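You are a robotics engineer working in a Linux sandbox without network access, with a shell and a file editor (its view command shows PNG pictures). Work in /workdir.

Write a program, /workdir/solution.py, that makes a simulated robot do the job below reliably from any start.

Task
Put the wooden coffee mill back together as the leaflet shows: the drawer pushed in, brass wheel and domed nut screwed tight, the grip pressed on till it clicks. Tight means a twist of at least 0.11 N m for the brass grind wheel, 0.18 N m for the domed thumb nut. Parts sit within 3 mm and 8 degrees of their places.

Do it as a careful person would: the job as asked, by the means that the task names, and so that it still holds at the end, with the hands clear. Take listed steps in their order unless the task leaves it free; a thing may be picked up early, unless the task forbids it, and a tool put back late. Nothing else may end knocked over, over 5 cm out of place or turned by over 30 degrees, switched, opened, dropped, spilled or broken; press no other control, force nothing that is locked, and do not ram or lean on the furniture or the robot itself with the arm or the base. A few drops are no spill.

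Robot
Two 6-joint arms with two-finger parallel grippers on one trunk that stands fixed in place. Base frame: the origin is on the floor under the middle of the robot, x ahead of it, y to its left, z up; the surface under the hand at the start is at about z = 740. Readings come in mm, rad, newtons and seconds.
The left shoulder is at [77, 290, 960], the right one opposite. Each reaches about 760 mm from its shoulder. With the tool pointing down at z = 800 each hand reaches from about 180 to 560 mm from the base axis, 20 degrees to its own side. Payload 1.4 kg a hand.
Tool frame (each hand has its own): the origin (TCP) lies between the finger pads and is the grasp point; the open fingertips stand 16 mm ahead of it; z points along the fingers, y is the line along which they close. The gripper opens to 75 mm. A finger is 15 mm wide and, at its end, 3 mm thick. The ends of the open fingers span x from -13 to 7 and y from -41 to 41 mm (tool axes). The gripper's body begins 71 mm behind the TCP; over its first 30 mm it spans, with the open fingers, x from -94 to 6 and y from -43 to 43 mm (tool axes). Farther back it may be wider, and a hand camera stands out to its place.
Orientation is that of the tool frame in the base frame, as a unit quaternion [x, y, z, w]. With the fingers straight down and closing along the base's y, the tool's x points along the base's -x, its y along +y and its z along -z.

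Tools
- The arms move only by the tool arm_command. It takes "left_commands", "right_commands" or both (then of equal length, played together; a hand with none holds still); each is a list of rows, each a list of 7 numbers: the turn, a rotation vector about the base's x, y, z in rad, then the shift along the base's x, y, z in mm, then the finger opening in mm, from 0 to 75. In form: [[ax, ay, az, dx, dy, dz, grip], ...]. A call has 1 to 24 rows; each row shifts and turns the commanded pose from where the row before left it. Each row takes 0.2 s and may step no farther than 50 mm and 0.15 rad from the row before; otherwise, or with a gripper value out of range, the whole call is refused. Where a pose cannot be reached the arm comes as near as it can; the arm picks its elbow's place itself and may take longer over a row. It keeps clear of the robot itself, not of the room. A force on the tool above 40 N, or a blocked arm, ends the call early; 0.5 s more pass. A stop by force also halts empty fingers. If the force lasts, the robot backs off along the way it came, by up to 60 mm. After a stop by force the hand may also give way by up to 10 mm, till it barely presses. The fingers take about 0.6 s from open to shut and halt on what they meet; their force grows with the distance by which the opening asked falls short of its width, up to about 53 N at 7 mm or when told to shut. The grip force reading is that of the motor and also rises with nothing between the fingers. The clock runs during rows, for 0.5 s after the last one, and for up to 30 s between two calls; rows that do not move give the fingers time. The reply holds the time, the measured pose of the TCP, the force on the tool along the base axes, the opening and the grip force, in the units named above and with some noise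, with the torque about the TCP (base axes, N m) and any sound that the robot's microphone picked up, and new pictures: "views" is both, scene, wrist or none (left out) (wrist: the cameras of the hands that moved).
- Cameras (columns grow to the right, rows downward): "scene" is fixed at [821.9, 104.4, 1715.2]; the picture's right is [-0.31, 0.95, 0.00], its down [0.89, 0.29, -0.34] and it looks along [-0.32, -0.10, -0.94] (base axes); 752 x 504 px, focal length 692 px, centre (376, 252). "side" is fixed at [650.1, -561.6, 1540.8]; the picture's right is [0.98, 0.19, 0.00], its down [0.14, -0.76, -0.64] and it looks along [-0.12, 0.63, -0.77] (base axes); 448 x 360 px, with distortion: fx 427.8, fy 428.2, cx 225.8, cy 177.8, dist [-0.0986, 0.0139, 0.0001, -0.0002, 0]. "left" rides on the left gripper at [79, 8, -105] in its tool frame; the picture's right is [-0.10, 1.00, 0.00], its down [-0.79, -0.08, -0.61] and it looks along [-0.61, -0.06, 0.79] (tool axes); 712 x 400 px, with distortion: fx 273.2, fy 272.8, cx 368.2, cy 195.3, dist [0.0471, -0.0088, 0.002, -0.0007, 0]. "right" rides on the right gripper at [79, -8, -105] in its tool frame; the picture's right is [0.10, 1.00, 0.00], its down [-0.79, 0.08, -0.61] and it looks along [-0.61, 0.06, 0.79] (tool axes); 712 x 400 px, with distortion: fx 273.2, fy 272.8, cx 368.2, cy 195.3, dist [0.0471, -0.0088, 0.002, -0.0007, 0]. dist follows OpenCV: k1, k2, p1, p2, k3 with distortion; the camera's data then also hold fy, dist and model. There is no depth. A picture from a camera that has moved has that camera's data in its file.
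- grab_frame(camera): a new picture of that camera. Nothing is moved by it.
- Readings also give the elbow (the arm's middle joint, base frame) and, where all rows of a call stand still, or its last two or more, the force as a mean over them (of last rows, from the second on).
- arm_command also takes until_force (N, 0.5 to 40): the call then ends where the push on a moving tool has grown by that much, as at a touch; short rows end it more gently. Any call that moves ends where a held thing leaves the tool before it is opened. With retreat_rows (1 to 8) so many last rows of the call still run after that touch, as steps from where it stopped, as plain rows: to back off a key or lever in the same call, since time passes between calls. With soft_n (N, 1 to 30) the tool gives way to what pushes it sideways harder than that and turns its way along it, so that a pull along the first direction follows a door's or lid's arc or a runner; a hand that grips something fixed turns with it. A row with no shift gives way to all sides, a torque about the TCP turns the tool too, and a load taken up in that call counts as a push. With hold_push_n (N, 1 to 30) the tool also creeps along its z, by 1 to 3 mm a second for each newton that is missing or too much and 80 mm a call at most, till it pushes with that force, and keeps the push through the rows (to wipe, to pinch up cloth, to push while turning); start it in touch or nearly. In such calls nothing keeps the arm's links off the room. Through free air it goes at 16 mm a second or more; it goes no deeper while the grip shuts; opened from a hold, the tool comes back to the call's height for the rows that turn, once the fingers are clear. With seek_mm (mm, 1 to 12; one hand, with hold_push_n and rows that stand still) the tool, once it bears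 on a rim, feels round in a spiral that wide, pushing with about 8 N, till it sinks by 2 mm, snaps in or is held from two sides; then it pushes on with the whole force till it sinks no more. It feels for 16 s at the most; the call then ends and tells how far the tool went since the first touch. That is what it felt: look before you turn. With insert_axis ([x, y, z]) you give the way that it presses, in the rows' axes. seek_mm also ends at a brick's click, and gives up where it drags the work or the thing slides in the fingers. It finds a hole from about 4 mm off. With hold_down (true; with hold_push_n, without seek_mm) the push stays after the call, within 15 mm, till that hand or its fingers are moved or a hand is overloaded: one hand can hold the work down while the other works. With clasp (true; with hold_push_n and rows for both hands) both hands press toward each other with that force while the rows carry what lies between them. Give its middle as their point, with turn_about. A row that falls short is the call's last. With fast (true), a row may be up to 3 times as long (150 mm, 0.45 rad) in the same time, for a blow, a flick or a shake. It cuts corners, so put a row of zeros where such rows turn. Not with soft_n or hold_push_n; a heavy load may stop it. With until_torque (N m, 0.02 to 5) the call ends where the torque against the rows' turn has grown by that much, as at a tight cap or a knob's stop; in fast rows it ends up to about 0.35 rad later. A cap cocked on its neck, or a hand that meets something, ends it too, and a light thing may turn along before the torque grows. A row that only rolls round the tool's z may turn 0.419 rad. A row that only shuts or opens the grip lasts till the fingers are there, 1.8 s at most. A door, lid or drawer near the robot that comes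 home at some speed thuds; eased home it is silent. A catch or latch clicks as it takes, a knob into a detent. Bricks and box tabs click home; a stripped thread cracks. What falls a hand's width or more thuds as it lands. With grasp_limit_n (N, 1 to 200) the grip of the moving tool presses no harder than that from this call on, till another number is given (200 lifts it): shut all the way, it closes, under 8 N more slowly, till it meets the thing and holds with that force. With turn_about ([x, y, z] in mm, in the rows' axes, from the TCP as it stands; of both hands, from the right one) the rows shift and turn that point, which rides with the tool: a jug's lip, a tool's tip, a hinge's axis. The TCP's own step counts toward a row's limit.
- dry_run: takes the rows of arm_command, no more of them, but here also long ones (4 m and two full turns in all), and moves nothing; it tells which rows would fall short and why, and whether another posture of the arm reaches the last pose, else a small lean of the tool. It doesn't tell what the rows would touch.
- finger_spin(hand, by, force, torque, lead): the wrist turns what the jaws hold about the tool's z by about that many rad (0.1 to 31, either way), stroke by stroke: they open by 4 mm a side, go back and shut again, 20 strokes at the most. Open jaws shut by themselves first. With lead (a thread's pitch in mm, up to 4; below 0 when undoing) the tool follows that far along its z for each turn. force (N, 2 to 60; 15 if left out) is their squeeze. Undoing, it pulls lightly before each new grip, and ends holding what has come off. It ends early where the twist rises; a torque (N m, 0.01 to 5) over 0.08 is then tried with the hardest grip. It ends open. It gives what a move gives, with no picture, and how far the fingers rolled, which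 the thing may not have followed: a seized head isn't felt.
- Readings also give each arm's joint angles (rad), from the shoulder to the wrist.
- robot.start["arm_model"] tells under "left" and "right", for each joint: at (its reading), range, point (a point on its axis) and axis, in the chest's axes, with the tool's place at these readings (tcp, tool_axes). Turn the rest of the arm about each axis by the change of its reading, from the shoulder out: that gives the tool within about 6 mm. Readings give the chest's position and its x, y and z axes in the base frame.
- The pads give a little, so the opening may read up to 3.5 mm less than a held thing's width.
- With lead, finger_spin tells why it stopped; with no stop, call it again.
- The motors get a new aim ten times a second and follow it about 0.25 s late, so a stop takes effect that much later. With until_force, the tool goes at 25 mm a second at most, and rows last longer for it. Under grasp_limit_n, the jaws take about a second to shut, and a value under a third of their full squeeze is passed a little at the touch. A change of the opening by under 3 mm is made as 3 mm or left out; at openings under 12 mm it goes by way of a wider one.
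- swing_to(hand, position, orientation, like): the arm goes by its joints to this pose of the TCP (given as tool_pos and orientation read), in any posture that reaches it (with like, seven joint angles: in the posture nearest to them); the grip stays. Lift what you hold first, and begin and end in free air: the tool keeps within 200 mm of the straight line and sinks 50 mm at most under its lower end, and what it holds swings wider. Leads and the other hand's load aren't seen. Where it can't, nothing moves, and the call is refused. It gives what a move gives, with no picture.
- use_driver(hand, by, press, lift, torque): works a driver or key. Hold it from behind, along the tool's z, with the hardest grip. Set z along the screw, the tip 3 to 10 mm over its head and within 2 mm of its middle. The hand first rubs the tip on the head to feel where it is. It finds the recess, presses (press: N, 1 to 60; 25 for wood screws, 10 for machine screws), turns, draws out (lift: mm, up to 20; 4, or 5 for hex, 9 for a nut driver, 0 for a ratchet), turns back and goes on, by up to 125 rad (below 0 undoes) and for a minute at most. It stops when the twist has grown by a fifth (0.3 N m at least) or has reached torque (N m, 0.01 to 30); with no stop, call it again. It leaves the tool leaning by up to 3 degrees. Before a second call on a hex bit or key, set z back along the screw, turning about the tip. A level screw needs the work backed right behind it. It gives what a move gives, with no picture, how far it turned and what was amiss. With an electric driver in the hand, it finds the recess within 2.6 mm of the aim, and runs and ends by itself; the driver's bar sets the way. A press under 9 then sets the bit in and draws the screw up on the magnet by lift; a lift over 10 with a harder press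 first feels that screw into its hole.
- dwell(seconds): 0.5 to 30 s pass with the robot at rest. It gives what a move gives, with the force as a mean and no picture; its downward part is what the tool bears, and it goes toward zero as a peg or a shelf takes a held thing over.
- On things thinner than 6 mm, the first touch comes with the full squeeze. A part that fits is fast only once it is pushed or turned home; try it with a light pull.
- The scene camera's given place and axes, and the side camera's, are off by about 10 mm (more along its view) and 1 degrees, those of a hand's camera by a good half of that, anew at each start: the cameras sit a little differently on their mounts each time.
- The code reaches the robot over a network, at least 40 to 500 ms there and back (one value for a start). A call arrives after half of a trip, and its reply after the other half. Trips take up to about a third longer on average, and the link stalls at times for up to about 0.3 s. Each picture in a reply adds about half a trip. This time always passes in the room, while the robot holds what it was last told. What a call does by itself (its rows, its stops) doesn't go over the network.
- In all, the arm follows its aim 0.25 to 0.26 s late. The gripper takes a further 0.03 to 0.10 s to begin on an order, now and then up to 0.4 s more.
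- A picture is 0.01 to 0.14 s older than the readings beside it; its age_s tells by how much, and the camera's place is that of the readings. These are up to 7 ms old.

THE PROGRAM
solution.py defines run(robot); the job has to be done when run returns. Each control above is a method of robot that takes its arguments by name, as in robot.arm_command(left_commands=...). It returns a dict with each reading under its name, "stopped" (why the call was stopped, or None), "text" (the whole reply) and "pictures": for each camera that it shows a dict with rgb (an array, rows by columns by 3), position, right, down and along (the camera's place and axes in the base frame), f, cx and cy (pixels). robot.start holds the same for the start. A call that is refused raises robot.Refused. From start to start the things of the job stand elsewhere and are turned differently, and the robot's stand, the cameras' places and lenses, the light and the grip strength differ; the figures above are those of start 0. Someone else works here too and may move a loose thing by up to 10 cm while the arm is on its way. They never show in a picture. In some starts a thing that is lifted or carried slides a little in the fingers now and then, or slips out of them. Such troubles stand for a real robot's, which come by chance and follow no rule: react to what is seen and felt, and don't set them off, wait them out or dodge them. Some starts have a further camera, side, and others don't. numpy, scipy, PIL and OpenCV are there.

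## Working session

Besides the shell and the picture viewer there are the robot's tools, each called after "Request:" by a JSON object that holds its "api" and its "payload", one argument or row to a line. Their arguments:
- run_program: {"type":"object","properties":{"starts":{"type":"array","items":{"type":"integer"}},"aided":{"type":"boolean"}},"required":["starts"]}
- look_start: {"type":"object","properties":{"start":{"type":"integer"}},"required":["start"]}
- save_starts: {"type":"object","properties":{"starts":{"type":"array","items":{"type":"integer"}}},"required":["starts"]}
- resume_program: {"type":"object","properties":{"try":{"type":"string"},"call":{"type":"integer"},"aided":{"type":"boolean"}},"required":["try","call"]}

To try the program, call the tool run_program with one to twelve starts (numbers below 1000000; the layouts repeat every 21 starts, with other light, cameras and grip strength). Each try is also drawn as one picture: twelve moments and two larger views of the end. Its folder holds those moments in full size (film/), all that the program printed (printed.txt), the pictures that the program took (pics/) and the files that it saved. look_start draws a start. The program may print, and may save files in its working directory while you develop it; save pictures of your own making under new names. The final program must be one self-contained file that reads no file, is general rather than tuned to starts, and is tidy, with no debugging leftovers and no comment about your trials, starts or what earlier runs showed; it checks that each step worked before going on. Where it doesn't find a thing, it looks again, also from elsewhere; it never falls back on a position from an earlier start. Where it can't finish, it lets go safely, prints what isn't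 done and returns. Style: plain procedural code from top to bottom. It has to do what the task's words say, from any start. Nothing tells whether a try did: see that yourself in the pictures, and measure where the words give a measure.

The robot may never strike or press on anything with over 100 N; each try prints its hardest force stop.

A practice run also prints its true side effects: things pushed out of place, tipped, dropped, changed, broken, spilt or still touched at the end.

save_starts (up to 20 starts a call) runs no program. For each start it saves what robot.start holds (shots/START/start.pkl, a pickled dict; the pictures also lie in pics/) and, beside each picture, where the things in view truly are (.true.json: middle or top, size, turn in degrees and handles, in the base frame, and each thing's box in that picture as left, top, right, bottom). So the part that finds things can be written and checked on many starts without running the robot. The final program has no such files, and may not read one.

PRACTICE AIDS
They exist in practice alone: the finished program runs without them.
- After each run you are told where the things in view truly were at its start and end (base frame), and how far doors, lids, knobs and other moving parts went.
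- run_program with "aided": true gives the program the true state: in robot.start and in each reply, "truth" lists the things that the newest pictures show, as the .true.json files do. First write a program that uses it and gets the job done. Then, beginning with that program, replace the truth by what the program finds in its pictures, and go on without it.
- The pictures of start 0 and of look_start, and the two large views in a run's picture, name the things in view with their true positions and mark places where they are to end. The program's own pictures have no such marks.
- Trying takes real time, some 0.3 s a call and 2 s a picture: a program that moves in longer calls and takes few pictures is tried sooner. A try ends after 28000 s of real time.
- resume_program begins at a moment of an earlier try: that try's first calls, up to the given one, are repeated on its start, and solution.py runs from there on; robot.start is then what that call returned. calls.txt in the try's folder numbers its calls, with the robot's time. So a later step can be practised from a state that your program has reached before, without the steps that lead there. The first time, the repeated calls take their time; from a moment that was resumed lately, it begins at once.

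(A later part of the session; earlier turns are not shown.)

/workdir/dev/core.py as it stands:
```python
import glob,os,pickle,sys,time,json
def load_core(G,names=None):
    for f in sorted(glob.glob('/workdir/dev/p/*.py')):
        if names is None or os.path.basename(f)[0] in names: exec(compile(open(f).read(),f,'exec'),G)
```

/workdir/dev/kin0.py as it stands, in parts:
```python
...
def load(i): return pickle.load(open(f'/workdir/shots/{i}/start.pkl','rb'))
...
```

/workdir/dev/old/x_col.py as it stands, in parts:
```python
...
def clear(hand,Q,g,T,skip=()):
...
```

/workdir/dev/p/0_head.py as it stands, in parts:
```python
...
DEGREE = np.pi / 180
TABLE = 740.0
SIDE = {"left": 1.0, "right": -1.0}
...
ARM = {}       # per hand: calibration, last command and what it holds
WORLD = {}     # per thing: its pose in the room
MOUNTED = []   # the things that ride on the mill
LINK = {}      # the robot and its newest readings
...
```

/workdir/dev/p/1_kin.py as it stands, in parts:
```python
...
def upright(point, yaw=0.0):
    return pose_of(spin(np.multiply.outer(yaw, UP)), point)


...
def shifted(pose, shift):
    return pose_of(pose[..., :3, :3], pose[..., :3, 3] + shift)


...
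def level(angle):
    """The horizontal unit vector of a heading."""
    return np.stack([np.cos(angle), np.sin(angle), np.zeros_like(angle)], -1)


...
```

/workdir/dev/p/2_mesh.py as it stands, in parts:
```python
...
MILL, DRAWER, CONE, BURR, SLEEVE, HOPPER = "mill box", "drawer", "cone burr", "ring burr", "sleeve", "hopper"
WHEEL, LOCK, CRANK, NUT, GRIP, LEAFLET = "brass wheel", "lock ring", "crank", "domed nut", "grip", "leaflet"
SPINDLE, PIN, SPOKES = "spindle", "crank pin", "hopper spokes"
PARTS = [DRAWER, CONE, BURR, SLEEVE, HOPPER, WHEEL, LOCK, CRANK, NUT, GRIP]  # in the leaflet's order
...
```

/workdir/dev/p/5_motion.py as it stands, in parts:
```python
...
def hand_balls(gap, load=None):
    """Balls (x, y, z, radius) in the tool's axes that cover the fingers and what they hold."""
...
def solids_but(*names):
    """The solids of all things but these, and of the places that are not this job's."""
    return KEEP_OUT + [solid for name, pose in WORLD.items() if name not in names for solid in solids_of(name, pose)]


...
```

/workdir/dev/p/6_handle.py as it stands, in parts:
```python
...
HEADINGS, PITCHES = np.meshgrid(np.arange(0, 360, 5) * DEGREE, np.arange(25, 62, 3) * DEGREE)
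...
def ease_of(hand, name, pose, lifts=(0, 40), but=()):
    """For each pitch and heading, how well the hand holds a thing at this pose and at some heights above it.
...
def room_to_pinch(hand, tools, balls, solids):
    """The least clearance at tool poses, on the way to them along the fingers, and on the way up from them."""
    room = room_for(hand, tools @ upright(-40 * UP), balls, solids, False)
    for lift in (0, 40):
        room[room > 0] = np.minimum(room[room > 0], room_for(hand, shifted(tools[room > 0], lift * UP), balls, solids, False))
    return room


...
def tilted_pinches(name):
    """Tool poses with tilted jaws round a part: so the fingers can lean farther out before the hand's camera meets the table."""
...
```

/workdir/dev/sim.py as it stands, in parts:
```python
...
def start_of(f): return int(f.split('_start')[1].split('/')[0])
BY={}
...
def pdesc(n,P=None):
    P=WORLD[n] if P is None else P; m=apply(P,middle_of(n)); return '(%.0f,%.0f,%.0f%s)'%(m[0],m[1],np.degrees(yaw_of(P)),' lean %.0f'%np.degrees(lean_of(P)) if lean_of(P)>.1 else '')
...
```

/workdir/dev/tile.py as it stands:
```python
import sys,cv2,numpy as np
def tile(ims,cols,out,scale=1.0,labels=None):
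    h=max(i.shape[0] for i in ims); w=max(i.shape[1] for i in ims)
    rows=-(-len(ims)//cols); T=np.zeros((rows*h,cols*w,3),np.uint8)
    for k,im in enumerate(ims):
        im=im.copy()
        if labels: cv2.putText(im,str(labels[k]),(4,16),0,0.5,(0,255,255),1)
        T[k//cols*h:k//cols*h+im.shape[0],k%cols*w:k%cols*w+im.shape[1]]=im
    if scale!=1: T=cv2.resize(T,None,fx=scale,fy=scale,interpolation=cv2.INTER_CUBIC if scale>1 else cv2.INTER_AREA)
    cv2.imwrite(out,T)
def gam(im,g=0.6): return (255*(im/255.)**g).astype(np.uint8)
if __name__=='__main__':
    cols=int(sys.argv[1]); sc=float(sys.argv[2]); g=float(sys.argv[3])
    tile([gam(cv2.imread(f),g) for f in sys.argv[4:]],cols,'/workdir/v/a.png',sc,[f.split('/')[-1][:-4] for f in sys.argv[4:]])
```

```bash
cd /workdir/dev; cat p/0_head.py p/1_kin.py; sed -n 60,170p p/2_mesh.py
```

```text
"""Puts the wooden coffee mill together with two arms."""
from itertools import product

import cv2
import numpy as np
from scipy import linalg, sparse
from scipy.sparse.csgraph import connected_components
from scipy.spatial.distance import cdist
from scipy.spatial.transform import Rotation

# Lengths are in mm, angles in rad, forces in N.
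UP = np.array([0.0, 0.0, 1.0])
DEGREE = np.pi / 180
TABLE = 740.0
SIDE = {"left": 1.0, "right": -1.0}
OTHER = {"left": "right", "right": "left"}

ARM_ROOT = np.array([60.0, 300.0, 960.0])
UPPER_ARM, FOREARM, TOOL_AHEAD, TOOL_ASIDE = 264.0, np.hypot(245, 60), 166.3, 44.0
JOINT_LOW = np.array([-1.2, -1.5, 0.48, -1.45, -1.45, -1.98])
JOINT_HIGH = np.array([1.2, 2.0, 3.0, 1.45, 1.45, 1.98])
STIFFNESS = np.array([80.0, 80.0, 80.0, 10.0, 10.0, 10.0])  # N m per rad
ROW_GRAIN = np.repeat([10.0, 1e4], 3)
FRICTION = np.array([0.15, 0.25, 0.3, 0.22, 0.25, 0.22]) * DEGREE

# What an arm's readings leave out: where each kind of error lies in the vector, its usual value and its spread.
OFFSET, SAG, PLAY, MOUNT, BASE = (slice(k, k + 6) for k in range(0, 30, 6))
USUAL_ERRORS = np.r_[np.zeros(6), np.array([0, 0.045, 0.035, 0.32, 0.37, 0]) * DEGREE,
                     -0.37, -0.04, -0.04, -0.03, -0.12, -0.14, np.zeros(6), 0, 0, 0, 0, -0.9 * DEGREE, 0]
ERROR_SPREAD = np.r_[np.array([1, 1, 1, 4, 2.5, 3]) * DEGREE, np.array([1e-3, 0.012, 0.02, 0.06, 0.1, 1e-3]) * DEGREE,
                     0.1, 0.03, 0.03, 0.03, 0.03, 0.05, 7, 4, 7, np.full(3, 0.4 * DEGREE),
                     12, 4, 6, np.array([0.2, 0.2, 0.01]) * DEGREE]
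EDGE_NOISE = 0.7
POSE_SLACK = np.r_[0.35, 0.6, 0.35, np.full(3, 0.07 * DEGREE)]
SCENE_SLACK = np.r_[15, 15, 25, np.full(3, 1.2 * DEGREE)]

ARM = {}       # per hand: calibration, last command and what it holds
WORLD = {}     # per thing: its pose in the room
MOUNTED = []   # the things that ride on the mill
LINK = {}      # the robot and its newest readings
RANDOM = np.random.default_rng(0)


class Trouble(Exception):
    """A step of the job that could not be done."""


# ---------------------------------------------------------------- poses

def pose_of(turn=np.eye(3), shift=(0, 0, 0)):
    """A 4 x 4 pose, or a stack of them."""
    turn, shift = np.asarray(turn, float), np.asarray(shift, float)
    pose = np.zeros(np.broadcast_shapes(turn.shape[:-2], shift.shape[:-1]) + (4, 4))
    pose[..., :3, :3], pose[..., :3, 3], pose[..., 3, 3] = turn, shift, 1
    return pose


def spin(vector):
    return Rotation.from_rotvec(np.reshape(vector, (-1, 3))).as_matrix().reshape(np.shape(vector) + (3,))


def upright(point, yaw=0.0):
    return pose_of(spin(np.multiply.outer(yaw, UP)), point)


def apply(pose, points):
    return np.asarray(points, float) @ pose[:3, :3].T + pose[:3, 3]


def shifted(pose, shift):
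    return pose_of(pose[..., :3, :3], pose[..., :3, 3] + shift)


def nudged(pose, step):
    """The pose shifted by step[:3] and turned about its own origin by step[3:], both in room axes."""
    return pose_of(spin(step[..., 3:]) @ pose[..., :3, :3], pose[..., :3, 3] + step[..., :3])


def step_between(start, end):
    turn = Rotation.from_matrix(end[..., :3, :3] @ np.swapaxes(start[..., :3, :3], -1, -2))
    return np.concatenate([end[..., :3, 3] - start[..., :3, 3], turn.as_rotvec()], -1)


def swung(pose, point, angle):
    """The pose turned about the vertical through a point."""
    return upright(point, angle) @ shifted(pose, -np.asarray(point, float))


def yaw_of(pose):
    return np.arctan2(pose[..., 1, 0] - pose[..., 0, 1], pose[..., 0, 0] + pose[..., 1, 1])


def lean_of(pose):
    return np.arccos(np.clip(pose[..., 2, 2], -1, 1))


def wrapped(angle, period=2 * np.pi):
    return (angle + period / 2) % period - period / 2


def level(angle):
    """The horizontal unit vector of a heading."""
    return np.stack([np.cos(angle), np.sin(angle), np.zeros_like(angle)], -1)


def tool_pose(point, heading, pitch):
    """Jaws level, fingers leaning from straight down by the pitch toward the heading."""
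    heading, pitch = np.broadcast_arrays(np.asarray(heading, float), np.asarray(pitch, float))
    sine, cosine = np.sin(pitch)[..., None], np.cos(pitch)[..., None]
    ahead = level(heading)
    return pose_of(np.stack([-cosine * ahead - sine * UP, level(heading + np.pi / 2), sine * ahead - cosine * UP], -1), point)


# ---------------------------------------------------------------- the arms

def chain(hand, joints):
    """Tool pose and link points for joints (azimuth, shoulder, elbow, wrist pitch, wrist swing, roll)."""
    azimuth, shoulder, elbow, wrist, swing, roll = np.moveaxis(np.asarray(joints, float)[..., None], -2, 0)
    out, across = level(azimuth[..., 0]), level(azimuth[..., 0] + np.pi / 2)

    def way(angle):
        return np.sin(angle) * out + np.cos(angle) * UP

    root = ARM_ROOT * [1, SIDE[hand], 1] + 20 * out
    knee = root + UPPER_ARM * way(shoulder)
    bend = knee + 60 * way(shoulder + elbow - np.pi / 2)
    cuff = bend + 245 * way(shoulder + elbow)
    palm = cuff + 74 * way(shoulder + elbow + wrist)
    under = way(shoulder + elbow + wrist + np.pi / 2)
    z = np.cos(swing) * way(shoulder + elbow + wrist) + np.sin(swing) * across
    x = np.cos(roll) * under + np.sin(roll) * np.cross(z, under)
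    tool = pose_of(np.stack([x, np.cross(z, x), z], -1), palm + TOOL_AHEAD * z + TOOL_ASIDE * x)
    return tool, (root, knee, bend, cuff, palm, under)


def unchain(hand, tool):
    """The joints that give a tool pose; out of reach, the elbow comes out straight."""
    x, z = tool[..., :3, 0], tool[..., :3, 2]
    palm = tool[..., :3, 3] - TOOL_AHEAD * z - TOOL_ASIDE * x - ARM_ROOT * [1, SIDE[hand], 1]
    azimuth = np.arctan2(palm[..., 1], palm[..., 0])
    out = level(azimuth)
    swing = np.arcsin(np.clip((z * level(azimuth + np.pi / 2)).sum(-1), -1, 1))
    pitch = np.arctan2((z * out).sum(-1), -z[..., 2])
    reach, rise = (palm * out).sum(-1) - 20 - 74 * np.sin(pitch), palm[..., 2] + 74 * np.cos(pitch)
    fold = np.arccos(np.clip((reach ** 2 + rise ** 2 - UPPER_ARM ** 2 - FOREARM ** 2) / (2 * UPPER_ARM * FOREARM), -1, 1))
    shoulder = np.arctan2(reach, rise) - np.arctan2(FOREARM * np.sin(fold), UPPER_ARM + FOREARM * np.cos(fold))
    elbow = fold + np.arctan2(60, 245)
    under = -np.cos(pitch)[..., None] * out - np.sin(pitch)[..., None] * UP
    roll = np.arctan2((x * np.cross(z, under)).sum(-1), (x * under).sum(-1))
    return np.stack([azimuth, shoulder, elbow, np.pi - pitch - shoulder - elbow, swing, roll], -1)


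def gravity_load(hand, joints):
    """The torque of the arm's own weight on each joint, in N m."""
    tool, (root, knee, bend, cuff, palm, _) = chain(hand, joints[..., None, :] + 1e-4 * np.eye(7, 6))
    energy = 9.81e-3 * (0.735 * (root + knee) + 0.49 * (bend + cuff) + 0.235 * (cuff + palm)
                        + 1.1 * palm + 73.5 * tool[..., :3, 2])[..., 2]
    return (energy[..., 6:] - energy[..., :6]) / 1e-4


def joint_error(errors, load, lag):
    """How far the links stand from the motors' readings: offset, sag under their weight, and play."""
    return errors[..., OFFSET] + errors[..., SAG] * load + errors[..., PLAY] * np.clip(lag, -0.008, 0.008)


def base_of(hand, errors):
    root = ARM_ROOT * [1, SIDE[hand], 1]
    return nudged(upright(root), errors[..., BASE]) @ upright(-root)


def mount_of(hand, errors):
    return nudged(ARM[hand]["mount"], errors[..., MOUNT])


def true_tool(hand, joints, lag):
    """Where the fingers truly are when the motors read these joints and trail their aim by lag."""
    arm = ARM[hand]
    return arm["base"] @ chain(hand, joints + joint_error(arm["errors"], gravity_load(hand, joints), lag))[0] @ arm["fingers"]


def link_joints(hand, tool):
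    """The angles of the links that put the fingers at a true pose."""
    return unchain(hand, np.linalg.inv(ARM[hand]["base"]) @ tool @ np.linalg.inv(ARM[hand]["fingers"]))


def motor_joints(hand, links):
    return links - joint_error(ARM[hand]["errors"], gravity_load(hand, links), 0.0)


def range_left(hand, links):
    """How far the joints are from the ends of their range; a stretched arm is unsteady and bends its wrist less far."""
    motors = motor_joints(hand, links)
    return np.min([(motors - JOINT_LOW).min(-1), (JOINT_HIGH - motors).min(-1), 0.4 * (motors[..., 2] - 0.6),
                   1.05 + 0.42 * motors[..., 2] - motors[..., 3]], axis=0)


def jacobian(hand, joints):
    """For each joint, the tool's shift (m) and turn per rad."""
    tools = chain(hand, joints[..., None, :] + 1e-5 * np.eye(7, 6))[0]
    return step_between(tools[..., 6:, :, :].repeat(6, -3).reshape(-1, 4, 4), tools[..., :6, :, :].reshape(-1, 4, 4)).reshape(
        joints.shape + (6,)) * np.repeat([1e2, 1e5], 3)


def box(x, y, low, high, at=(0, 0), rounding=0.0):
    """A solid to keep clear of: its pose, its half sizes and the radius of its upright edges."""
    return upright([*at, (low + high) / 2]), np.array([x, y, (high - low) / 2]), rounding


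def post(radius, low, high, at=(0, 0)):
    return box(radius, radius, low, high, at, radius)


MILL, DRAWER, CONE, BURR, SLEEVE, HOPPER = "mill box", "drawer", "cone burr", "ring burr", "sleeve", "hopper"
WHEEL, LOCK, CRANK, NUT, GRIP, LEAFLET = "brass wheel", "lock ring", "crank", "domed nut", "grip", "leaflet"
SPINDLE, PIN, SPOKES = "spindle", "crank pin", "hopper spokes"
PARTS = [DRAWER, CONE, BURR, SLEEVE, HOPPER, WHEEL, LOCK, CRANK, NUT, GRIP]  # in the leaflet's order
ROUND = [CONE, BURR, SLEEVE, WHEEL, LOCK, NUT, GRIP, SPINDLE, PIN]
THROW = np.array([77.5, 0.0, 0.0])
PIN_PROFILE = [(0, 0), (9.1, 0), (9.1, 7.4), (2.8, 7.4), (2.8, 20.5), (1.8, 22), (0, 22)]
SPOKE_SOLIDS = [slab([(15, 3.8, 44), (15, 3.8, 48.8)], x) for x in (-24, 24)]

# Each thing's origin is at the middle of its foot; the crank's is under its hub, the drawer's behind its front.
SHAPES = {
    MILL: model(slab([(62.3, 62.3, 2.5), (64, 64, 4.2), (64, 64, 12.6), (62, 62, 14.6)]), slab([(52, 52, 14.6), (52, 52, 79)]),
                slab([(56.6, 56.6, 79), (57.6, 57.6, 80), (57.6, 57.6, 84), (56.6, 56.6, 85)]), ring(26.6, 28.5, 85, 90),
                lathe([(0, 85), (4.7, 85), (4.7, 152.6), (3.7, 153.6), (0, 153.6)], sides=24),
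                slab([(29, 0.05, 14.6), (29, 0.05, 53.2)], y=-52.05), slab([(25.5, 0.05, 57.7), (25.5, 0.05, 74.3)], y=-52.3)),
    SPINDLE: model(lathe([(0, 153.6), (2.6, 153.6), (2.6, 189), (1.6, 190), (0, 190)], sides=24), spacing=1),
    DRAWER: model(loft([(0, 0, 0, 0, 0), (-26, 26, 0, 76.5, 0), (-26, 26, 0, 76.5, 32.6), (-22.3, 22.3, 0, 72.8, 32.6),
                        (-22.3, 22.3, 0, 72.8, 3), (0, 0, 0, 0, 3)]), slab([(27.5, 3.65, 0), (27.5, 3.65, 37.9)], y=-3.65),
                  lathe([(0, 0), (4.5, 0), (4.5, 11), (9.8, 11), (9.8, 22), (0, 22)],
                        pose_of(spin([np.pi / 2, 0, 0]), [0, -7.3, 20.5]))),
    CONE: model(lathe([(5.1, 0), (15.1, 0), (15.1, 3.8), (10.9, 14.4), (8.9, 14.4), (8.9, 26), (5.1, 26), (5.1, 0)])),
    BURR: model(lathe([(16.4, 0), (22, 0), (22, 18.5), (20.7, 19.8), (16.4, 19.8), (16.4, 0)])),
    SLEEVE: model(ring(5.15, 8, 0, 22)),
    HOPPER: model(lathe([(23, 0), (26, 0), (26, 17), (42, 33), (42, 48.8), (39, 48.8), (39, 34), (23, 18), (23, 0)], sides=48),
                  ring(5.4, 10, 41, 48.8), *SPOKE_SOLIDS),
    SPOKES: model(*SPOKE_SOLIDS),
    WHEEL: model(ring(5, 15.5, 0, 12.4)),
    LOCK: model(ring(3.2, 11.9, 0, 8.2)),
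    CRANK: model(ring(3, 11, 0, 16), slab([(30, 6.6, 0), (30, 6.6, 7.5)], 39), lathe(PIN_PROFILE, upright(THROW))),
    PIN: model(lathe(PIN_PROFILE), spacing=1),
    NUT: model(lathe([(0, 0), (12.8, 0), (12.8, 13.5), (12, 13.5), (9.3, 18.7), (6.2, 20.8), (0, 21.5)])),
    GRIP: model(lathe([(0, 0), (11, 0), (11, 20.6), (14.4, 22.3), (14.6, 28.3), (13.9, 31.5), (7.1, 37), (0, 37.2)])),
    LEAFLET: model(loft([(0, 0, -93, -93, 5), (-210, 210, -96, -90, 5), (-210, 210, 55, 61, 267), (0, 0, 58, 58, 267)]), spacing=4),
}
FINGERS = {side: model(finger(side)) for side in (1, -1)}

SOLIDS = {
    MILL: [box(64, 64, 0, 15), box(52, 52, 15, 79), box(58, 58, 79, 85), post(28.5, 85, 90), post(4.8, 85, 154)],
    SPINDLE: [post(2.8, 154, 190)], PIN: [],
    DRAWER: [box(28, 3.7, 0, 38, (0, -3.7)), box(10, 11, 10, 31, (0, -18)), box(26, 38, 0, 3, (0, 38)), box(26, 2, 0, 33, (0, 74.5)),
             box(2, 38, 0, 33, (-24, 38)), box(2, 38, 0, 33, (24, 38))],
    CONE: [post(15, 0, 8), post(13, 8, 15), post(9, 15, 26)], BURR: [post(22, 0, 20)], SLEEVE: [post(8, 0, 22)],
    HOPPER: [post(26, 0, 20), post(42, 25, 49)], WHEEL: [post(16, 0, 12)], LOCK: [post(12, 0, 8)],
    CRANK: [post(11, 0, 16), box(39, 7, 0, 8, (39, 0)), post(9.5, 0, 8, THROW[:2]), post(3, 8, 22, THROW[:2])],
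    NUT: [post(13, 0, 21.5)], GRIP: [post(11, 0, 21), post(14.5, 21, 37)],
    LEAFLET: [(pose_of(spin([-30 * DEGREE, 0, 0]), [0, -17.5, 136]), np.array([210, 3, 152]), 0.0),
              box(210, 96, 0, 6), box(30, 50, 0, 170, (0, 48))],
}
# Places that are not this job's: the robot's own trunk and the neighbouring work places with their leaflets.
KEEP_OUT = [box(150, 230, 0, 900), box(190, 300, TABLE, TABLE + 22, (570, -625)), box(190, 200, TABLE, TABLE + 45, (570, -715)),
            box(400, 200, TABLE, TABLE + 270, (500, 830)),
            *((upright([261, -620, TABLE], np.pi / 2) @ pose, half + 4, 0.0) for pose, half, _ in SOLIDS[LEAFLET])]
WEIGHT = {DRAWER: 0.9, CONE: 0.5, BURR: 0.9, HOPPER: 1.3, WHEEL: 0.6, CRANK: 0.5, NUT: 0.5}
EXTENT = {name: np.linalg.norm(shape["points"], axis=1).max() for name, shape in SHAPES.items()}
# Per part: the directions, in its own axes, that may point down once it has fallen over. Plain rings are alike either way up.
FALLEN = {DRAWER: [(1, 0, 0), (-1, 0, 0), (0, 1, 0), (0, 0.07, 1)], CRANK: [(0.025, 1, 0), (0.025, -1, 0), (-0.07, 0, 1)],
          CONE: [(1, 0, 0.28), UP], HOPPER: [(1, 0, -0.48), UP], NUT: [(1, 0, 0), UP], GRIP: [(1, 0, -0.15), UP],
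          **dict.fromkeys((BURR, SLEEVE, WHEEL, LOCK), [(1, 0, 0)])}


def surface_of(name, count=40):
    """Points spread evenly over a thing's faces."""
    triangles, random = SHAPES[name]["triangles"], np.random.default_rng(0)
    area = np.linalg.norm(np.cross(triangles[:, 1] - triangles[:, 0], triangles[:, 2] - triangles[:, 0]), axis=1)
    shares = random.dirichlet(np.ones(3), count)
    return np.einsum("nk,nkj->nj", shares, triangles[random.choice(len(area), count, p=area / area.sum())])


def middle_of(name):
    points = SHAPES[name]["points"]
    return (points.min(0) + points.max(0)) / 2


def downs_of(name, sides=1):
    """The directions in a thing's own axes that may point down, its foot's first; a turned part is tried on so many sides."""
    downs = [-UP]
    for down in FALLEN.get(name, ()):
        count = sides if name not in (DRAWER, CRANK) and down[0] else 1
        downs += list(spin(np.outer(np.arange(count) * 2 * np.pi / count, UP)) @ down / np.linalg.norm(down))
    return np.array(downs)


def touching(name, pose):
    """A thing's pose when it is lowered or raised till it just touches the table."""
    return shifted(pose, (TABLE - pose[2, 3] - min((SHAPES[name]["points"] @ pose[2, :3]).min(), 0)) * UP)


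def resting(name, pose, down=None):
    """A thing's pose when it is tipped about its middle to rest on the table: on a given side, or on the nearest."""
    downs = downs_of(name, 360)
    now = pose[:3, :3] @ (downs[(downs @ pose[2, :3]).argmin()] if down is None else down)
    tip = spin(level(np.arctan2(now[0], -now[1])) * np.arccos(np.clip(-now[2], -1, 1)))
    return touching(name, pose_of(tip @ pose[:3, :3], apply(pose, middle_of(name))) @ upright(-middle_of(name)))


def spins_freely(name, pose):
    """Whether a thing looks the same however it is turned about the vertical."""
    return name in ROUND and abs(pose[2, 2]) > 0.8
```

```bash
cd /workdir/dev; cat p/5_motion.py
```

```text
# ---------------------------------------------------------------- keeping clear

def hand_balls(gap, load=None):
    """Balls (x, y, z, radius) in the tool's axes that cover the fingers and what they hold."""
    sections = ((-8, 1.2, 14), (-14, 2, 7), (-19, 2.6, -1), (-24, 3.5, -11), (-29, 5.5, -23), (-36, 8.5, -38), (-48, 11.5, -55))
    balls = [(x, side * (gap / 2 + thick), z, thick + 0.5)
             for side in (1, -1) for back, thick, z in sections for x in np.linspace(back, 6 - thick, 4)]
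    if load is not None:
        name, hold = load
        points = SHAPES[name]["points"]
        points = points[np.unique(points // (EXTENT[name] / 4) @ [1, 99, 9999], return_index=True)[1]]
        balls += [(*point, 0.0) for point in apply(hold, points)]
    return np.array(balls)


def arm_balls(hand, links, balls):
    """Centres and radii of these balls on the tool, and of further ones that cover the arm, for each row of joints."""
    tool, (root, knee, bend, cuff, palm, under) = chain(hand, links)
    body = ([(x, 0, -72, 10) for x in (-20, -36, -52)] + [(x, y, -86, 17) for x in (-9, -44, -79) for y in (-31, 0, 31)]
            + [(-91, y, -74, 4) for y in (-40, 0, 40)] + [(-44, 0, z, 33) for z in (-110, -135, -160, -180)])
    camera = ([(x, 6 * SIDE[hand], -124, 9) for x in (0, 20, 40, 60)] + [(83, 8 * SIDE[hand], -123, 14)]
              + [(x, y + 8 * SIDE[hand], z, 2) for x, z in ((99.5, -123), (87.5, -108)) for y in (-9, 9)])
    balls, tool = np.r_[balls, body, camera], tool @ ARM[hand]["fingers"]
    upper, fore = np.linspace(0.35, 1, 13)[:, None], np.linspace(0.15, 1, 11)[:, None]
    centres = np.concatenate([balls[:, :3] @ np.swapaxes(tool[:, :3, :3], 1, 2) + tool[:, None, :3, 3],
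                              root[:, None] + upper * (knee - root)[:, None], bend[:, None] + fore * (cuff - bend)[:, None],
                              np.stack([(5 * root + knee) / 6, knee, cuff, palm - 55 * under, cuff - 45 * under], 1)], 1)
    return apply(ARM[hand]["base"], centres), np.r_[balls[:, 3], np.full(13, 30.5), np.full(11, 29), 40, 45, 42, 38, 30]


def solids_of(name, pose):
    return [(pose @ local, half, rounding) for local, half, rounding in SOLIDS[name]]


def solids_but(*names):
    """The solids of all things but these, and of the places that are not this job's."""
    return KEEP_OUT + [solid for name, pose in WORLD.items() if name not in names for solid in solids_of(name, pose)]


def distance_to(solids, points):
    """How far each point lies outside of the nearest solid."""
    columns = np.ascontiguousarray(points.reshape(-1, 3).T, np.float32)
    nearest = np.full(columns.shape[1], np.inf, np.float32)
    for pose, half, rounding in solids:
        inward = np.float32(np.linalg.inv(pose))
        x, y, z = abs(inward[:3, :3] @ columns + inward[:3, 3:]) - np.float32(half - [rounding, rounding, 0])[:, None]
        flat = np.sqrt(np.maximum(x, 0) ** 2 + np.maximum(y, 0) ** 2) + np.minimum(np.maximum(x, y), 0) - np.float32(rounding)
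        nearest = np.minimum(nearest, np.sqrt(np.maximum(flat, 0) ** 2 + np.maximum(z, 0) ** 2) + np.minimum(np.maximum(flat, z), 0))
    return nearest.reshape(points.shape[:-1]).astype(float)


def clearance(hand, links, balls, solids, both=True):
    """The least distance from the arm to the solids, the table and the other arm, for each row of joints.

    The fingers and their load may come down to the table.
    """
    centres, radii = arm_balls(hand, links, balls)
    room = np.minimum(distance_to(solids, centres), centres[..., 2] - TABLE + 8 * (np.arange(len(radii)) < len(balls))) - radii
    if both:
        other = OTHER[hand]
        others, other_radii = arm_balls(other, link_joints(other, tool_now(other))[None], hand_balls(gap_of(other))[1::4])
        apart = cdist(centres.reshape(-1, 3), others[0]) - other_radii
        room = np.minimum(room, apart.min(1).reshape(room.shape) - radii - 6)
    return room.min(1)


def room_for(hand, tools, balls, solids, both=True):
    """The clearance at true tool poses, of any array shape; -100 out of reach, and near a posture that has just failed."""
    links = link_joints(hand, tools.reshape(-1, 4, 4))
    left = range_left(hand, links) * (abs(links - ARM[hand]["avoid"]).max(1) > 0.15)
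    room, within = np.full(len(links), -100.0), np.where(left > 0)[0]
    for part in np.array_split(within, len(within) // 400 + 1):
        if len(part):
            room[part] = np.minimum(clearance(hand, links[part], balls, solids, both), 4 + 200 * left[part])
    return room.reshape(tools.shape[:-2])


def route(hand, goal, margin, gap):
    """Corners of a way in joint space from where the arm is to the goal's joints."""
    arm = ARM[hand]
    balls, solids = hand_balls(gap, arm["load"]), solids_but(*(arm["load"] or ())[:1])
    start = link_joints(hand, tool_now(hand))
    ends = np.array([start, goal])
    end_room = np.minimum(clearance(hand, ends, balls, solids), margin) - 1

    def passable(a, b):
        links = a + (b - a) * np.linspace(1, 0, int(abs(b - a).max() / 0.025) + 2)[:, None]
        needed = np.minimum((end_room + 50 * abs(links[:, None] - ends).max(2)).min(1), margin)
        return all((clearance(hand, links[part], balls, solids) >= needed[part]).all() for part in (slice(0, None, 9), slice(None)))

    trees, way = ([[start]], [[goal]]), [start, goal] if passable(start, goal) else None
    for turn in range(3000):
        if way:
            break
        near, far = trees[turn % 2], trees[1 - turn % 2]
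        wander = RANDOM.uniform(0.2, 1) ** 2 * (0.3 + turn / 600)
        corner = near[RANDOM.integers(len(near))][-1] + wander * RANDOM.normal([0, -0.6, 0, 0, 0, 0], [0.5, 1, 1, 1, 0.6, 0.6])
        branch = min(near, key=lambda path: abs(path[-1] - corner).sum())
        if range_left(hand, corner) > 0 and chain(hand, corner)[0][2, 3] < 1200 and passable(branch[-1], corner):
            near.append(branch + [corner])
            for other in sorted(far, key=lambda path: abs(path[-1] - corner).sum())[:2]:
                if not way and passable(corner, other[-1]):
                    way = (near[-1] + other[::-1])[::1 - 2 * (turn % 2)]
    if not way:
        raise Trouble(f"the {hand} arm finds no free way")
    corners = way[:1]
    while len(way) > 1:
        way = way[next(k for k in range(len(way) - 1, 0, -1) if k == 1 or passable(way[0], way[k])):]
        corners.append(way[0])
    for k, share in ((k, share) for share in (0.6, 0.4, 0.4, 0.2, 0.2) for k in range(1, len(corners) - 1)):
        pulled = corners[k] + share * ((corners[k - 1] + corners[k + 1]) / 2 - corners[k])
        if passable(corners[k - 1], pulled) and passable(corners[k + 1], pulled):
            corners[k] = pulled
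    return corners


# ---------------------------------------------------------------- moving

def read_pose(hand):
    reading = LINK["reading"]
    return pose_of(Rotation.from_quat(reading[hand + "_orientation"]).as_matrix(), reading[hand + "_tool_pos"])


def posture(hand):
    """The motors' angles, and by how much they trail their aim."""
    joints = unchain(hand, read_pose(hand))
    return joints, unchain(hand, ARM[hand]["aim"]) - joints


def tool_now(hand):
    return true_tool(hand, *posture(hand))


def gap_of(hand):
    return float(np.clip(LINK["reading"][hand + "_finger_gap"], 0, 75))


def send(hand, aims, opening=None, rest=1, **options):
    """Sets the fingers, plays a row of commanded poses and rests for some rows; returns why it was stopped, if it was."""
    arm, steps = ARM[hand], []
    if opening is not None:
        arm["opening"], steps = float(np.clip(opening, 0, 75)), [np.zeros(6)]
    for aim in aims:
        # The robot takes shifts in tenths of a millimetre.
        steps.append(np.rint(step_between(arm["aim"], aim) * ROW_GRAIN) / ROW_GRAIN)
        arm["aim"] = nudged(arm["aim"], steps[-1])
    # A stretched arm goes on swinging for a while.
    rest += 5 * (unchain(hand, arm["aim"])[2] < 0.85)
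    rows = np.array([[*step[3:], *step[:3], arm["opening"]] for step in steps + [np.zeros(6)] * rest])
    for part in np.array_split(rows, -(-len(rows) // 24)):
        try:
            LINK["reading"] = LINK["robot"].arm_command(**{hand + "_commands": part.tolist()}, **options)
        except LINK["robot"].Refused as refusal:
            arm["aim"] = read_pose(hand)
            raise Trouble(f"a move of the {hand} arm was refused ({refusal})") from refusal
        LINK["heard"] += str(LINK["reading"].get("heard", ""))
        stopped = LINK["reading"]["stopped"] or next((key for key in LINK["reading"] if "out of reach" in key), None)
        if stopped:
            # A stop of one arm leaves both aiming at where they are.
            for side in SIDE if LINK["reading"]["stopped"] else [hand]:
                ARM[side]["aim"] = read_pose(side)
            break
    if arm["load"]:
        name, hold = arm["load"]
        WORLD[name] = tool_now(hand) @ hold
        if gap_of(hand) < arm["held"] - 4:
            arm["load"] = None
            forget(name)
            raise Trouble(f"the {name} slipped out of the fingers")
    return stopped


def paced(hand, aims, pace):
    """Picks poses along a fine row of joint angles: they ease in and out, and no step is much longer than pace (mm)."""
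    poses = chain(hand, np.clip(aims, JOINT_LOW, JOINT_HIGH))[0]
    steps = step_between(poses[:-1], poses[1:])
    turns = np.maximum(np.linalg.norm(steps[:, 3:], axis=1), abs(np.diff(aims, axis=0)).max(1))
    length = np.r_[0, np.cumsum(np.maximum(np.linalg.norm(steps[:, :3], axis=1) / pace, turns / min(0.11, 0.02 * pace)) + 1e-9)]
    count = int(np.ceil(length[-1] + min(2.5, 2 * length[-1])))
    speed = np.minimum(np.minimum(np.arange(1, count + 1), np.arange(count, 0, -1)), 3)
    at = np.interp(np.cumsum(speed) / speed.sum() * length[-1], length, np.arange(len(poses)))
    index = np.minimum(at.astype(int), len(steps) - 1)
    return nudged(poses[index], steps[index] * (at - index)[:, None])


def between(start, end, count=12):
    return nudged(start, np.linspace(0, 1, count)[:, None] * step_between(start, end))


def aims_for(hand, tools, push=None):
    """The motors' angles for true poses, led by what it takes to bear the load and to push (N, N m) at the tool."""
    arm = ARM[hand]
    motors = motor_joints(hand, link_joints(hand, tools))
    wrench = np.r_[0, 0, WEIGHT.get(arm["load"][0], 0) if arm["load"] else 0, 0, 0, 0] + (0 if push is None else push)
    return motors + (jacobian(hand, motors) @ wrench[..., None])[..., 0] / STIFFNESS


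def follow(hand, tools, pace=20.0, push=None, **options):
    """Moves through a fine row of true poses, which begins where the tool is."""
    aims = aims_for(hand, tools, push)
    if abs(aims - np.clip(aims, JOINT_LOW, JOINT_HIGH)).max() > 0.3:
        raise Trouble(f"the {hand} arm does not reach that far")
    aims += FRICTION * np.clip(np.gradient(aims, axis=0) * len(aims) / (2 * FRICTION), -1, 1)
    aims += np.linspace(1, 0, len(aims))[:, None] * (unchain(hand, ARM[hand]["aim"]) - aims[0])
    return send(hand, paced(hand, aims, pace), **options)


def glide(hand, tool, pace=15.0, **options):
    return follow(hand, between(tool_now(hand), tool), pace, **options)


def travel(hand, tool, pace=32.0, margin=14.0, **options):
    """Goes to a true pose by a free way."""
    corners = route(hand, link_joints(hand, tool), margin, options.get("opening", gap_of(hand)))
    for a, b in zip(corners, corners[1:]):
        if follow(hand, ARM[hand]["base"] @ chain(hand, np.linspace(a, b, 40))[0] @ ARM[hand]["fingers"], pace, **options):
            raise Trouble(f"the {hand} arm was stopped on its way")


def settle(hand, tool, flat=0.6, high=1.0, tries=8):
    """Leads the motors till the soft arm rests at a true pose; returns whether it got there."""
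    gain, last = np.ones(6), np.zeros(6)
    for tried in range(tries + 1):
        now = tool_now(hand)
        miss = step_between(now, tool)
        if np.hypot(*miss[:2]) < flat and abs(miss[2]) < high and np.linalg.norm(miss[3:]) < 0.8 * DEGREE:
            return True
        if tried < tries:
            aim = unchain(hand, ARM[hand]["aim"])
            change = link_joints(hand, tool) - link_joints(hand, now)
            lead = aim - aims_for(hand, now)
            loose = np.clip(FRICTION - lead * np.sign(change), 0, 2 * FRICTION) * np.clip(change / (0.5 * FRICTION), -1, 1)
            gain, last = np.where(change * last < 0, 0.65 * gain, np.minimum(1.2 * gain, 1)), change
            send(hand, paced(hand, np.linspace(aim, aim + gain * (change + 0.7 * loose), 6), 15))
    return False


def park(hand):
    rest = tool_pose([390, 400 * SIDE[hand], 1020], 0, 20 * DEGREE)
    if np.linalg.norm(step_between(tool_now(hand), rest)[:3]) > 30:
        travel(hand, rest)


def anchor(hand):
    """Rows are steps from the robot's own aim, which may stray from the noted one: in free air, this makes the two alike."""
    aim = ARM[hand]["aim"]
    try:
        LINK["reading"] = LINK["robot"].swing_to(hand=hand, position=aim[:3, 3].tolist(), like=LINK["reading"][hand + "_joint angles"],
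                                                 orientation=Rotation.from_matrix(aim[:3, :3]).as_quat().tolist())
    except LINK["robot"].Refused as refusal:
        print(f"The {hand} arm keeps its aim ({refusal}).")


def watching(hand, eyes, target, pitches, turns=0.0):
    """Tool poses that put the hand's camera at these places, facing a target."""
    sight = target - eyes
    tools = tool_pose(np.zeros(3), np.arctan2(sight[:, 1], sight[:, 0]) + turns, pitches)
    return shifted(tools, eyes - tools[:, :3, :3] @ eye_of(hand)[:3, 3])


def watch(hand, target, depth, across, slope=17 * DEGREE):
    """Brings the hand's camera to look at a point and at what is within some depth under it, about square to a heading."""
    bearings, slopes = RANDOM.uniform(-np.pi, np.pi, 5000), RANDOM.uniform(5 * DEGREE, slope + 23 * DEGREE, 5000)
    distances = 190 + 200 * RANDOM.random(5000) ** 2
    sights = distances[:, None] * (np.sin(slopes)[:, None] * UP - np.cos(slopes)[:, None] * level(bearings))
    tools = watching(hand, target + sights, target, np.pi / 2 - slopes - RANDOM.uniform(18, 40, 5000) * DEGREE)
    room = room_for(hand, tools, hand_balls(75), solids_but())
    hidden = distance_to(solids_but(), target + sights[:, None] * np.linspace(0.25, 0.7, 8)[:, None]).min(1) < 3
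    lowest = np.linalg.inv(tools @ eye_of(hand)) @ np.r_[target - depth * UP, 1]
    merit = (np.minimum(room, 45) - 1000 * (room < 20) - 100 * hidden - 60 * np.cos(bearings - across) ** 2 - 0.1 * distances
             - 0.2 * np.maximum(distances - 270, 0) - 30 * abs(slopes - slope) - 8 * (link_joints(hand, tools)[:, 4:] ** 2).sum(1)
             + 200 * np.minimum(lowest[:, 1] / lowest[:, 2] + 0.5, 0))
    if merit.max() < -500:
        raise Trouble(f"the {hand} hand finds no place to watch from")
    travel(hand, tools[merit.argmax()], opening=75, rest=2)
```

```bash
cd /workdir/dev; cat lay.py | head -40; cat > t84.py <<'E'
from sim import *
def ld(f):
    c=pickle.load(open(f,'rb')); ARM.clear(); ARM.update(c['ARM']); WORLD.clear(); WORLD.update(c['WORLD']); MOUNTED[:]=c['MOUNTED']; LINK.update(reading=c['reading'],heard='')
    for h in SIDE: ARM[h].update(avoid=np.inf)
for ck in ('cal','drawer','cone_burr','hopper','crank'):
    ld(f'/workdir/runs/072_start102/ck_{ck}.pkl')
    sys.stdout.write('%s nut %s mill %s\n'%(ck,WORLD[NUT][:3,3],pdesc(MILL)))
    for but in ((),(MILL,SPINDLE,*MOUNTED),(MILL,SPINDLE,*PARTS)):
        for h in SIDE:
            e=ease_of(h,NUT,WORLD[NUT],but=but); k=np.unravel_index(e.argmax(),e.shape)
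            sys.stdout.write('   but %d %s %.0f hd %.0f p %.0f\n'%(len(but),h,e.max(),np.degrees(HEADINGS[k]),np.degrees(PITCHES[k])))
E
python3 t84.py; grep -l "" ../runs/*_start{18,39,60}/log.txt 2>/dev/null | while read f; do echo $f; grep -E "take domed|shut at|missed" $f | tail -4; done
```

```text
from core import *; load_core(globals())
import kin0
np.set_printoptions(precision=1,suppress=True,linewidth=170)
NAMES={'table mill box':MILL,'grounds tray':DRAWER,'cone burr':CONE,'ring burr':BURR,'white sleeve':SLEEVE,'green hopper':HOPPER,'brass grind wheel':WHEEL,'red lock ring':LOCK,'black crank':CRANK,'domed thumb nut':NUT,'wooden crank grip':GRIP,'leaflet':LEAFLET}
ORIGIN={CRANK:[-38,0,0],DRAWER:[0,-23.6,0]}
def true_world(T):
    return {NAMES[n]:upright([*t['centre'][:2],TABLE],np.radians(t['yaw']))@upright(ORIGIN.get(NAMES[n],[0,0,0])) for n,t in T.items() if n in NAMES}
def setup(i):
    WORLD.clear(); WORLD.update(true_world(kin0.truth(i))); r={}; WORLD[SPINDLE]=WORLD[MILL]; MOUNTED[:]=[SPINDLE]; WORLD.setdefault(LEAFLET,upright([272,WORLD[MILL][1,3]+7,TABLE],np.pi/2))
    for f in glob.glob(f'/workdir/runs/0[13]*_start{i}/ck_cal.pkl'): L=pickle.load(open(f,'rb'))['WORLD'][LEAFLET]; WORLD[LEAFLET]=upright([*L[:2,3],TABLE],yaw_of(L))
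    for h in SIDE:
        e=USUAL_ERRORS.copy(); aim=tool_pose([400,430*SIDE[h],1000],0,.2)
        ARM[h]=dict(errors=e,base=base_of(h,e),fingers=np.eye(4),aim=aim,load=None,opening=75,mount=pose_of(np.eye(3),[79,8*SIDE[h],-105]))
        r[h+'_orientation']=Rotation.from_matrix(aim[:3,:3]).as_quat(); r[h+'_tool_pos']=aim[:3,3]; r[h+'_finger_gap']=75
    LINK['reading']=r
def fat(v): v['image']=cv2.GaussianBlur(v['rgb'],(0,0),0.6); return v
def load_run(i,pat='036'):
    D=pickle.load(open(glob.glob(f'/workdir/runs/{pat}_start{i}/views.pkl')[-1],'rb')); ARM.update(D['ARM'])
    for v in D['views']+[D['scene'],D['late']]+D['extra']+D['early']: fat(v)
    return D
cal nut [714.    7.2 740.4] mill (464,6,83)
   but 0 left -930 hd 335 p 61
   but 0 right -1038 hd 25 p 61
   but 3 left -930 hd 335 p 61
   but 3 right -1038 hd 25 p 61
   but 12 left -930 hd 335 p 61
   but 12 right -1038 hd 25 p 61
drawer nut [714.1   7.3 740. ] mill (464,3,83)
   but 0 left -933 hd 335 p 61
   but 0 right -1038 hd 25 p 61
   but 4 left -933 hd 335 p 61
   but 4 right -1038 hd 25 p 61
   but 12 left -933 hd 335 p 61
   but 12 right -1038 hd 25 p 61
cone_burr nut [714.1   7.3 740. ] mill (463,2,83)
   but 0 left -933 hd 335 p 61
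   but 0 right -1038 hd 25 p 61
   but 5 left -933 hd 335 p 61
   but 5 right -1038 hd 25 p 61
   but 12 left -933 hd 335 p 61
   but 12 right -1038 hd 25 p 61
hopper nut [714.2   7.3 740. ] mill (463,3,83)
   but 0 left -933 hd 335 p 61
   but 0 right -1038 hd 25 p 61
   but 8 left -933 hd 335 p 61
   but 8 right -1038 hd 25 p 61
   but 12 left -933 hd 335 p 61
   but 12 right -1038 hd 25 p 61
crank nut [714.2   7.3 740. ] mill (464,3,82)
   but 0 left -933 hd 335 p 61
   but 0 right -1038 hd 25 p 61
   but 11 left -933 hd 335 p 61
   but 11 right -1038 hd 25 p 61
   but 12 left -933 hd 335 p 61
   but 12 right -1038 hd 25 p 61
../runs/049_start18/log.txt
[345]   shut at [ 5.9  0.  17. ]
[439]   shut at [ 6.1 -0.5 17.8]
[481]   shut at [10.9  0.1 21.9]
[551]   shut at [13.8  2.2 18.4]
../runs/050_start18/log.txt
[485]   shut at [ 9.2  0.1 21.8]
[510]   shut at [12.8 -0.4 19.4]
[527]   shut at [16.5 -0.8 28.9]
../runs/052_start18/log.txt
[526]   shut at [13.4 -5.6 19.1]
[536] take domed nut left hd -25 p 49 [690.8  55.7 738.4] lean 0 cpu 30
[545]   shut at [ 7.8 -0.  16.5]
[645]   shut at [17.3 -0.8 30.4]
../runs/053_start39/log.txt
[222] PRINT Trying again, as the fingers have missed the drawer.
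[231]   shut at [27.4  4.8  8.4]
    raise Trouble(f"the fingers have missed the {name}")
<run_path>.Trouble: the fingers have missed the drawer
../runs/057_start39/log.txt
[571] take domed nut left hd -25 p 52 [706.2  59.6 738.8] lean 0 cpu 203
[579] take domed nut left hd -20 p 52 [711.1  58.1 740. ] lean 0 cpu 204
[584]   shut at [ 9.1 -0.7 16.2]
[703]   shut at [15.5  0.1 30.1]
```

```bash
cd /workdir/dev; python3 tile.py 2 0.5 1 ../runs/072_start102/ov_127_c483_nut_left.jpg ../runs/072_start102/ov_156_c516_nut_left.jpg
```

```text
(no output)
```

View /workdir/v/a.png

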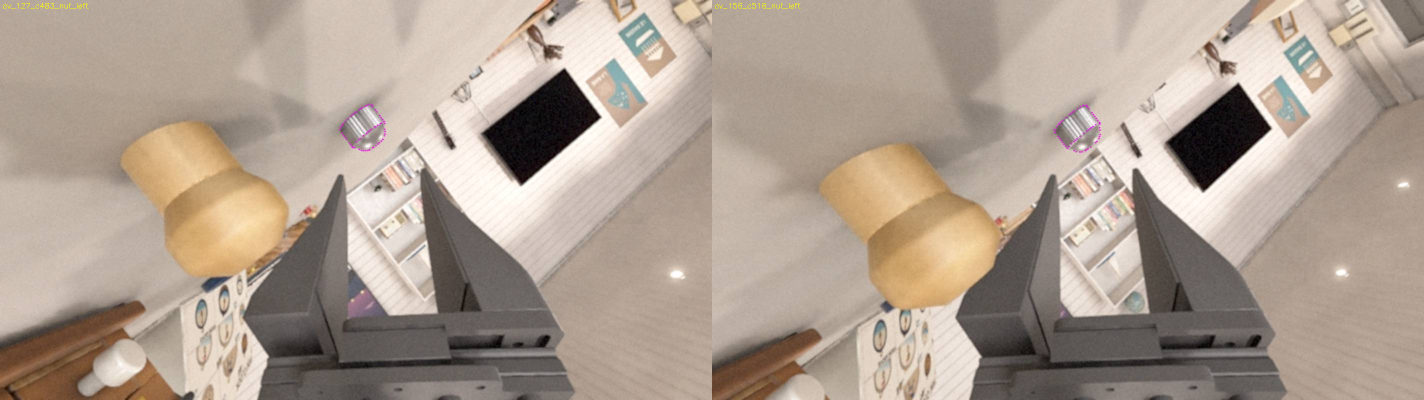

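```bash
cd /workdir/dev; cat > t85.py <<'E'
from sim import *
w=sys.stdout.write
def ld(f):
    c=pickle.load(open(f,'rb')); ARM.clear(); ARM.update(c['ARM']); WORLD.clear(); WORLD.update(c['WORLD']); MOUNTED[:]=c['MOUNTED']; LINK.update(reading=c['reading'],heard='')
    for h in SIDE: ARM[h].update(avoid=np.inf)
# radius of parts per layout
for lay in range(21):
    f=BY[lay][-1]; ld(f); out=[]
    for n in PARTS:
        if n in WORLD:
            p=WORLD[n][:3,3]; r=np.hypot(p[0]-60,abs(p[1])-300)
            if r>645: out.append('%s (%.0f,%.0f) r%.0f e%.0f'%(n,p[0],p[1],r,max(ease_of(h,n,WORLD[n],but=(MILL,SPINDLE,*PARTS)).max() for h in SIDE)))
    w('L%d %s: %s\n'%(lay,start_of(f),'; '.join(out)))
for f in BY[18]:
    ld(f); w('%s %s\n'%(f,WORLD[NUT][:3,3]))
ld('/workdir/runs/072_start102/ck_cal.pkl')
for n in list(WORLD):
    if n!=MILL: WORLD[n]=shifted(WORLD[n],[0,0,-500])
WORLD[MILL]=shifted(WORLD[MILL],[0,0,-500])
for n in (NUT,WHEEL,LOCK,GRIP,SLEEVE,CONE,BURR):
    out=[]
    for r in range(660,790,3):
        WORLD[n]=upright(np.r_[60,300,TABLE]+r*level(-24*DEGREE))
        e=ease_of('left',n,WORLD[n]).max()
        wd,tools=tilted_pinches(n); room=room_to_pinch('left',tools,hand_balls(wd+14),solids_but(n)); ok=room>.5
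        out.append((r,e>0,np.degrees(np.arcsin(abs(tools[ok,2,1]).min())) if ok.any() else 99))
    w('%s usual to %d; tilted %s\n'%(n,max(r for r,e,_ in out if e),[(r,round(j)) for r,_,j in out if 0<j<99][::2]))
    WORLD[n]=shifted(WORLD[n],[0,0,-500])
E
python3 t85.py
```

```text
L0 84: drawer (736,-118) r700 e126
L1 85: grip (730,122) r693 e132
L2 44: drawer (721,-189) r670 e141; domed nut (660,-17) r663 e104
L3 87: drawer (740,-99) r709 e-1000
L4 46: drawer (728,-172) r680 e141; cone burr (655,-2) r665 e103; grip (740,158) r694 e135
L5 47: 
L6 48: 
L7 49: drawer (691,-83) r667 e117
L8 92: drawer (701,-131) r663 e-903
L9 30: domed nut (694,42) r685 e128
L10 52: 
L11 53: grip (718,132) r679 e140
L12 96: domed nut (672,53) r660 e130
L13 97: drawer (752,-91) r723 e-1000; grip (718,83) r692 e133
L14 56: grip (746,126) r707 e131
L15 57: domed nut (690,29) r686 e127
L16 100: drawer (710,-152) r667 e141
L17 38: drawer (708,-220) r653 e132
L18 102: drawer (723,-109) r690 e124; domed nut (714,7) r717 e-930
L19 103: 
L20 104: drawer (729,-68) r708 e-1000; domed nut (698,119) r663 e132
/workdir/runs/053_start39/ck_cal.pkl [713.7   8.  740.7]
/workdir/runs/057_start39/ck_cal.pkl [714.2   8.1 740.7]
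/workdir/runs/072_start102/ck_cal.pkl [714.    7.2 740.4]
domed nut usual to 702; tilted [(702, 6), (708, 12), (714, 13), (720, 19), (726, 26), (732, 33)]
brass wheel usual to 702; tilted [(702, 6), (708, 12), (714, 13)]
lock ring usual to 702; tilted [(702, 6)]
grip usual to 720; tilted [(702, 6), (708, 12), (714, 13)]
sleeve usual to 711; tilted [(702, 6), (708, 12), (714, 19), (720, 26), (726, 32), (732, 33), (738, 40)]
cone burr usual to 720; tilted []
ring burr usual to 711; tilted [(702, 6), (708, 12), (714, 13)]
```

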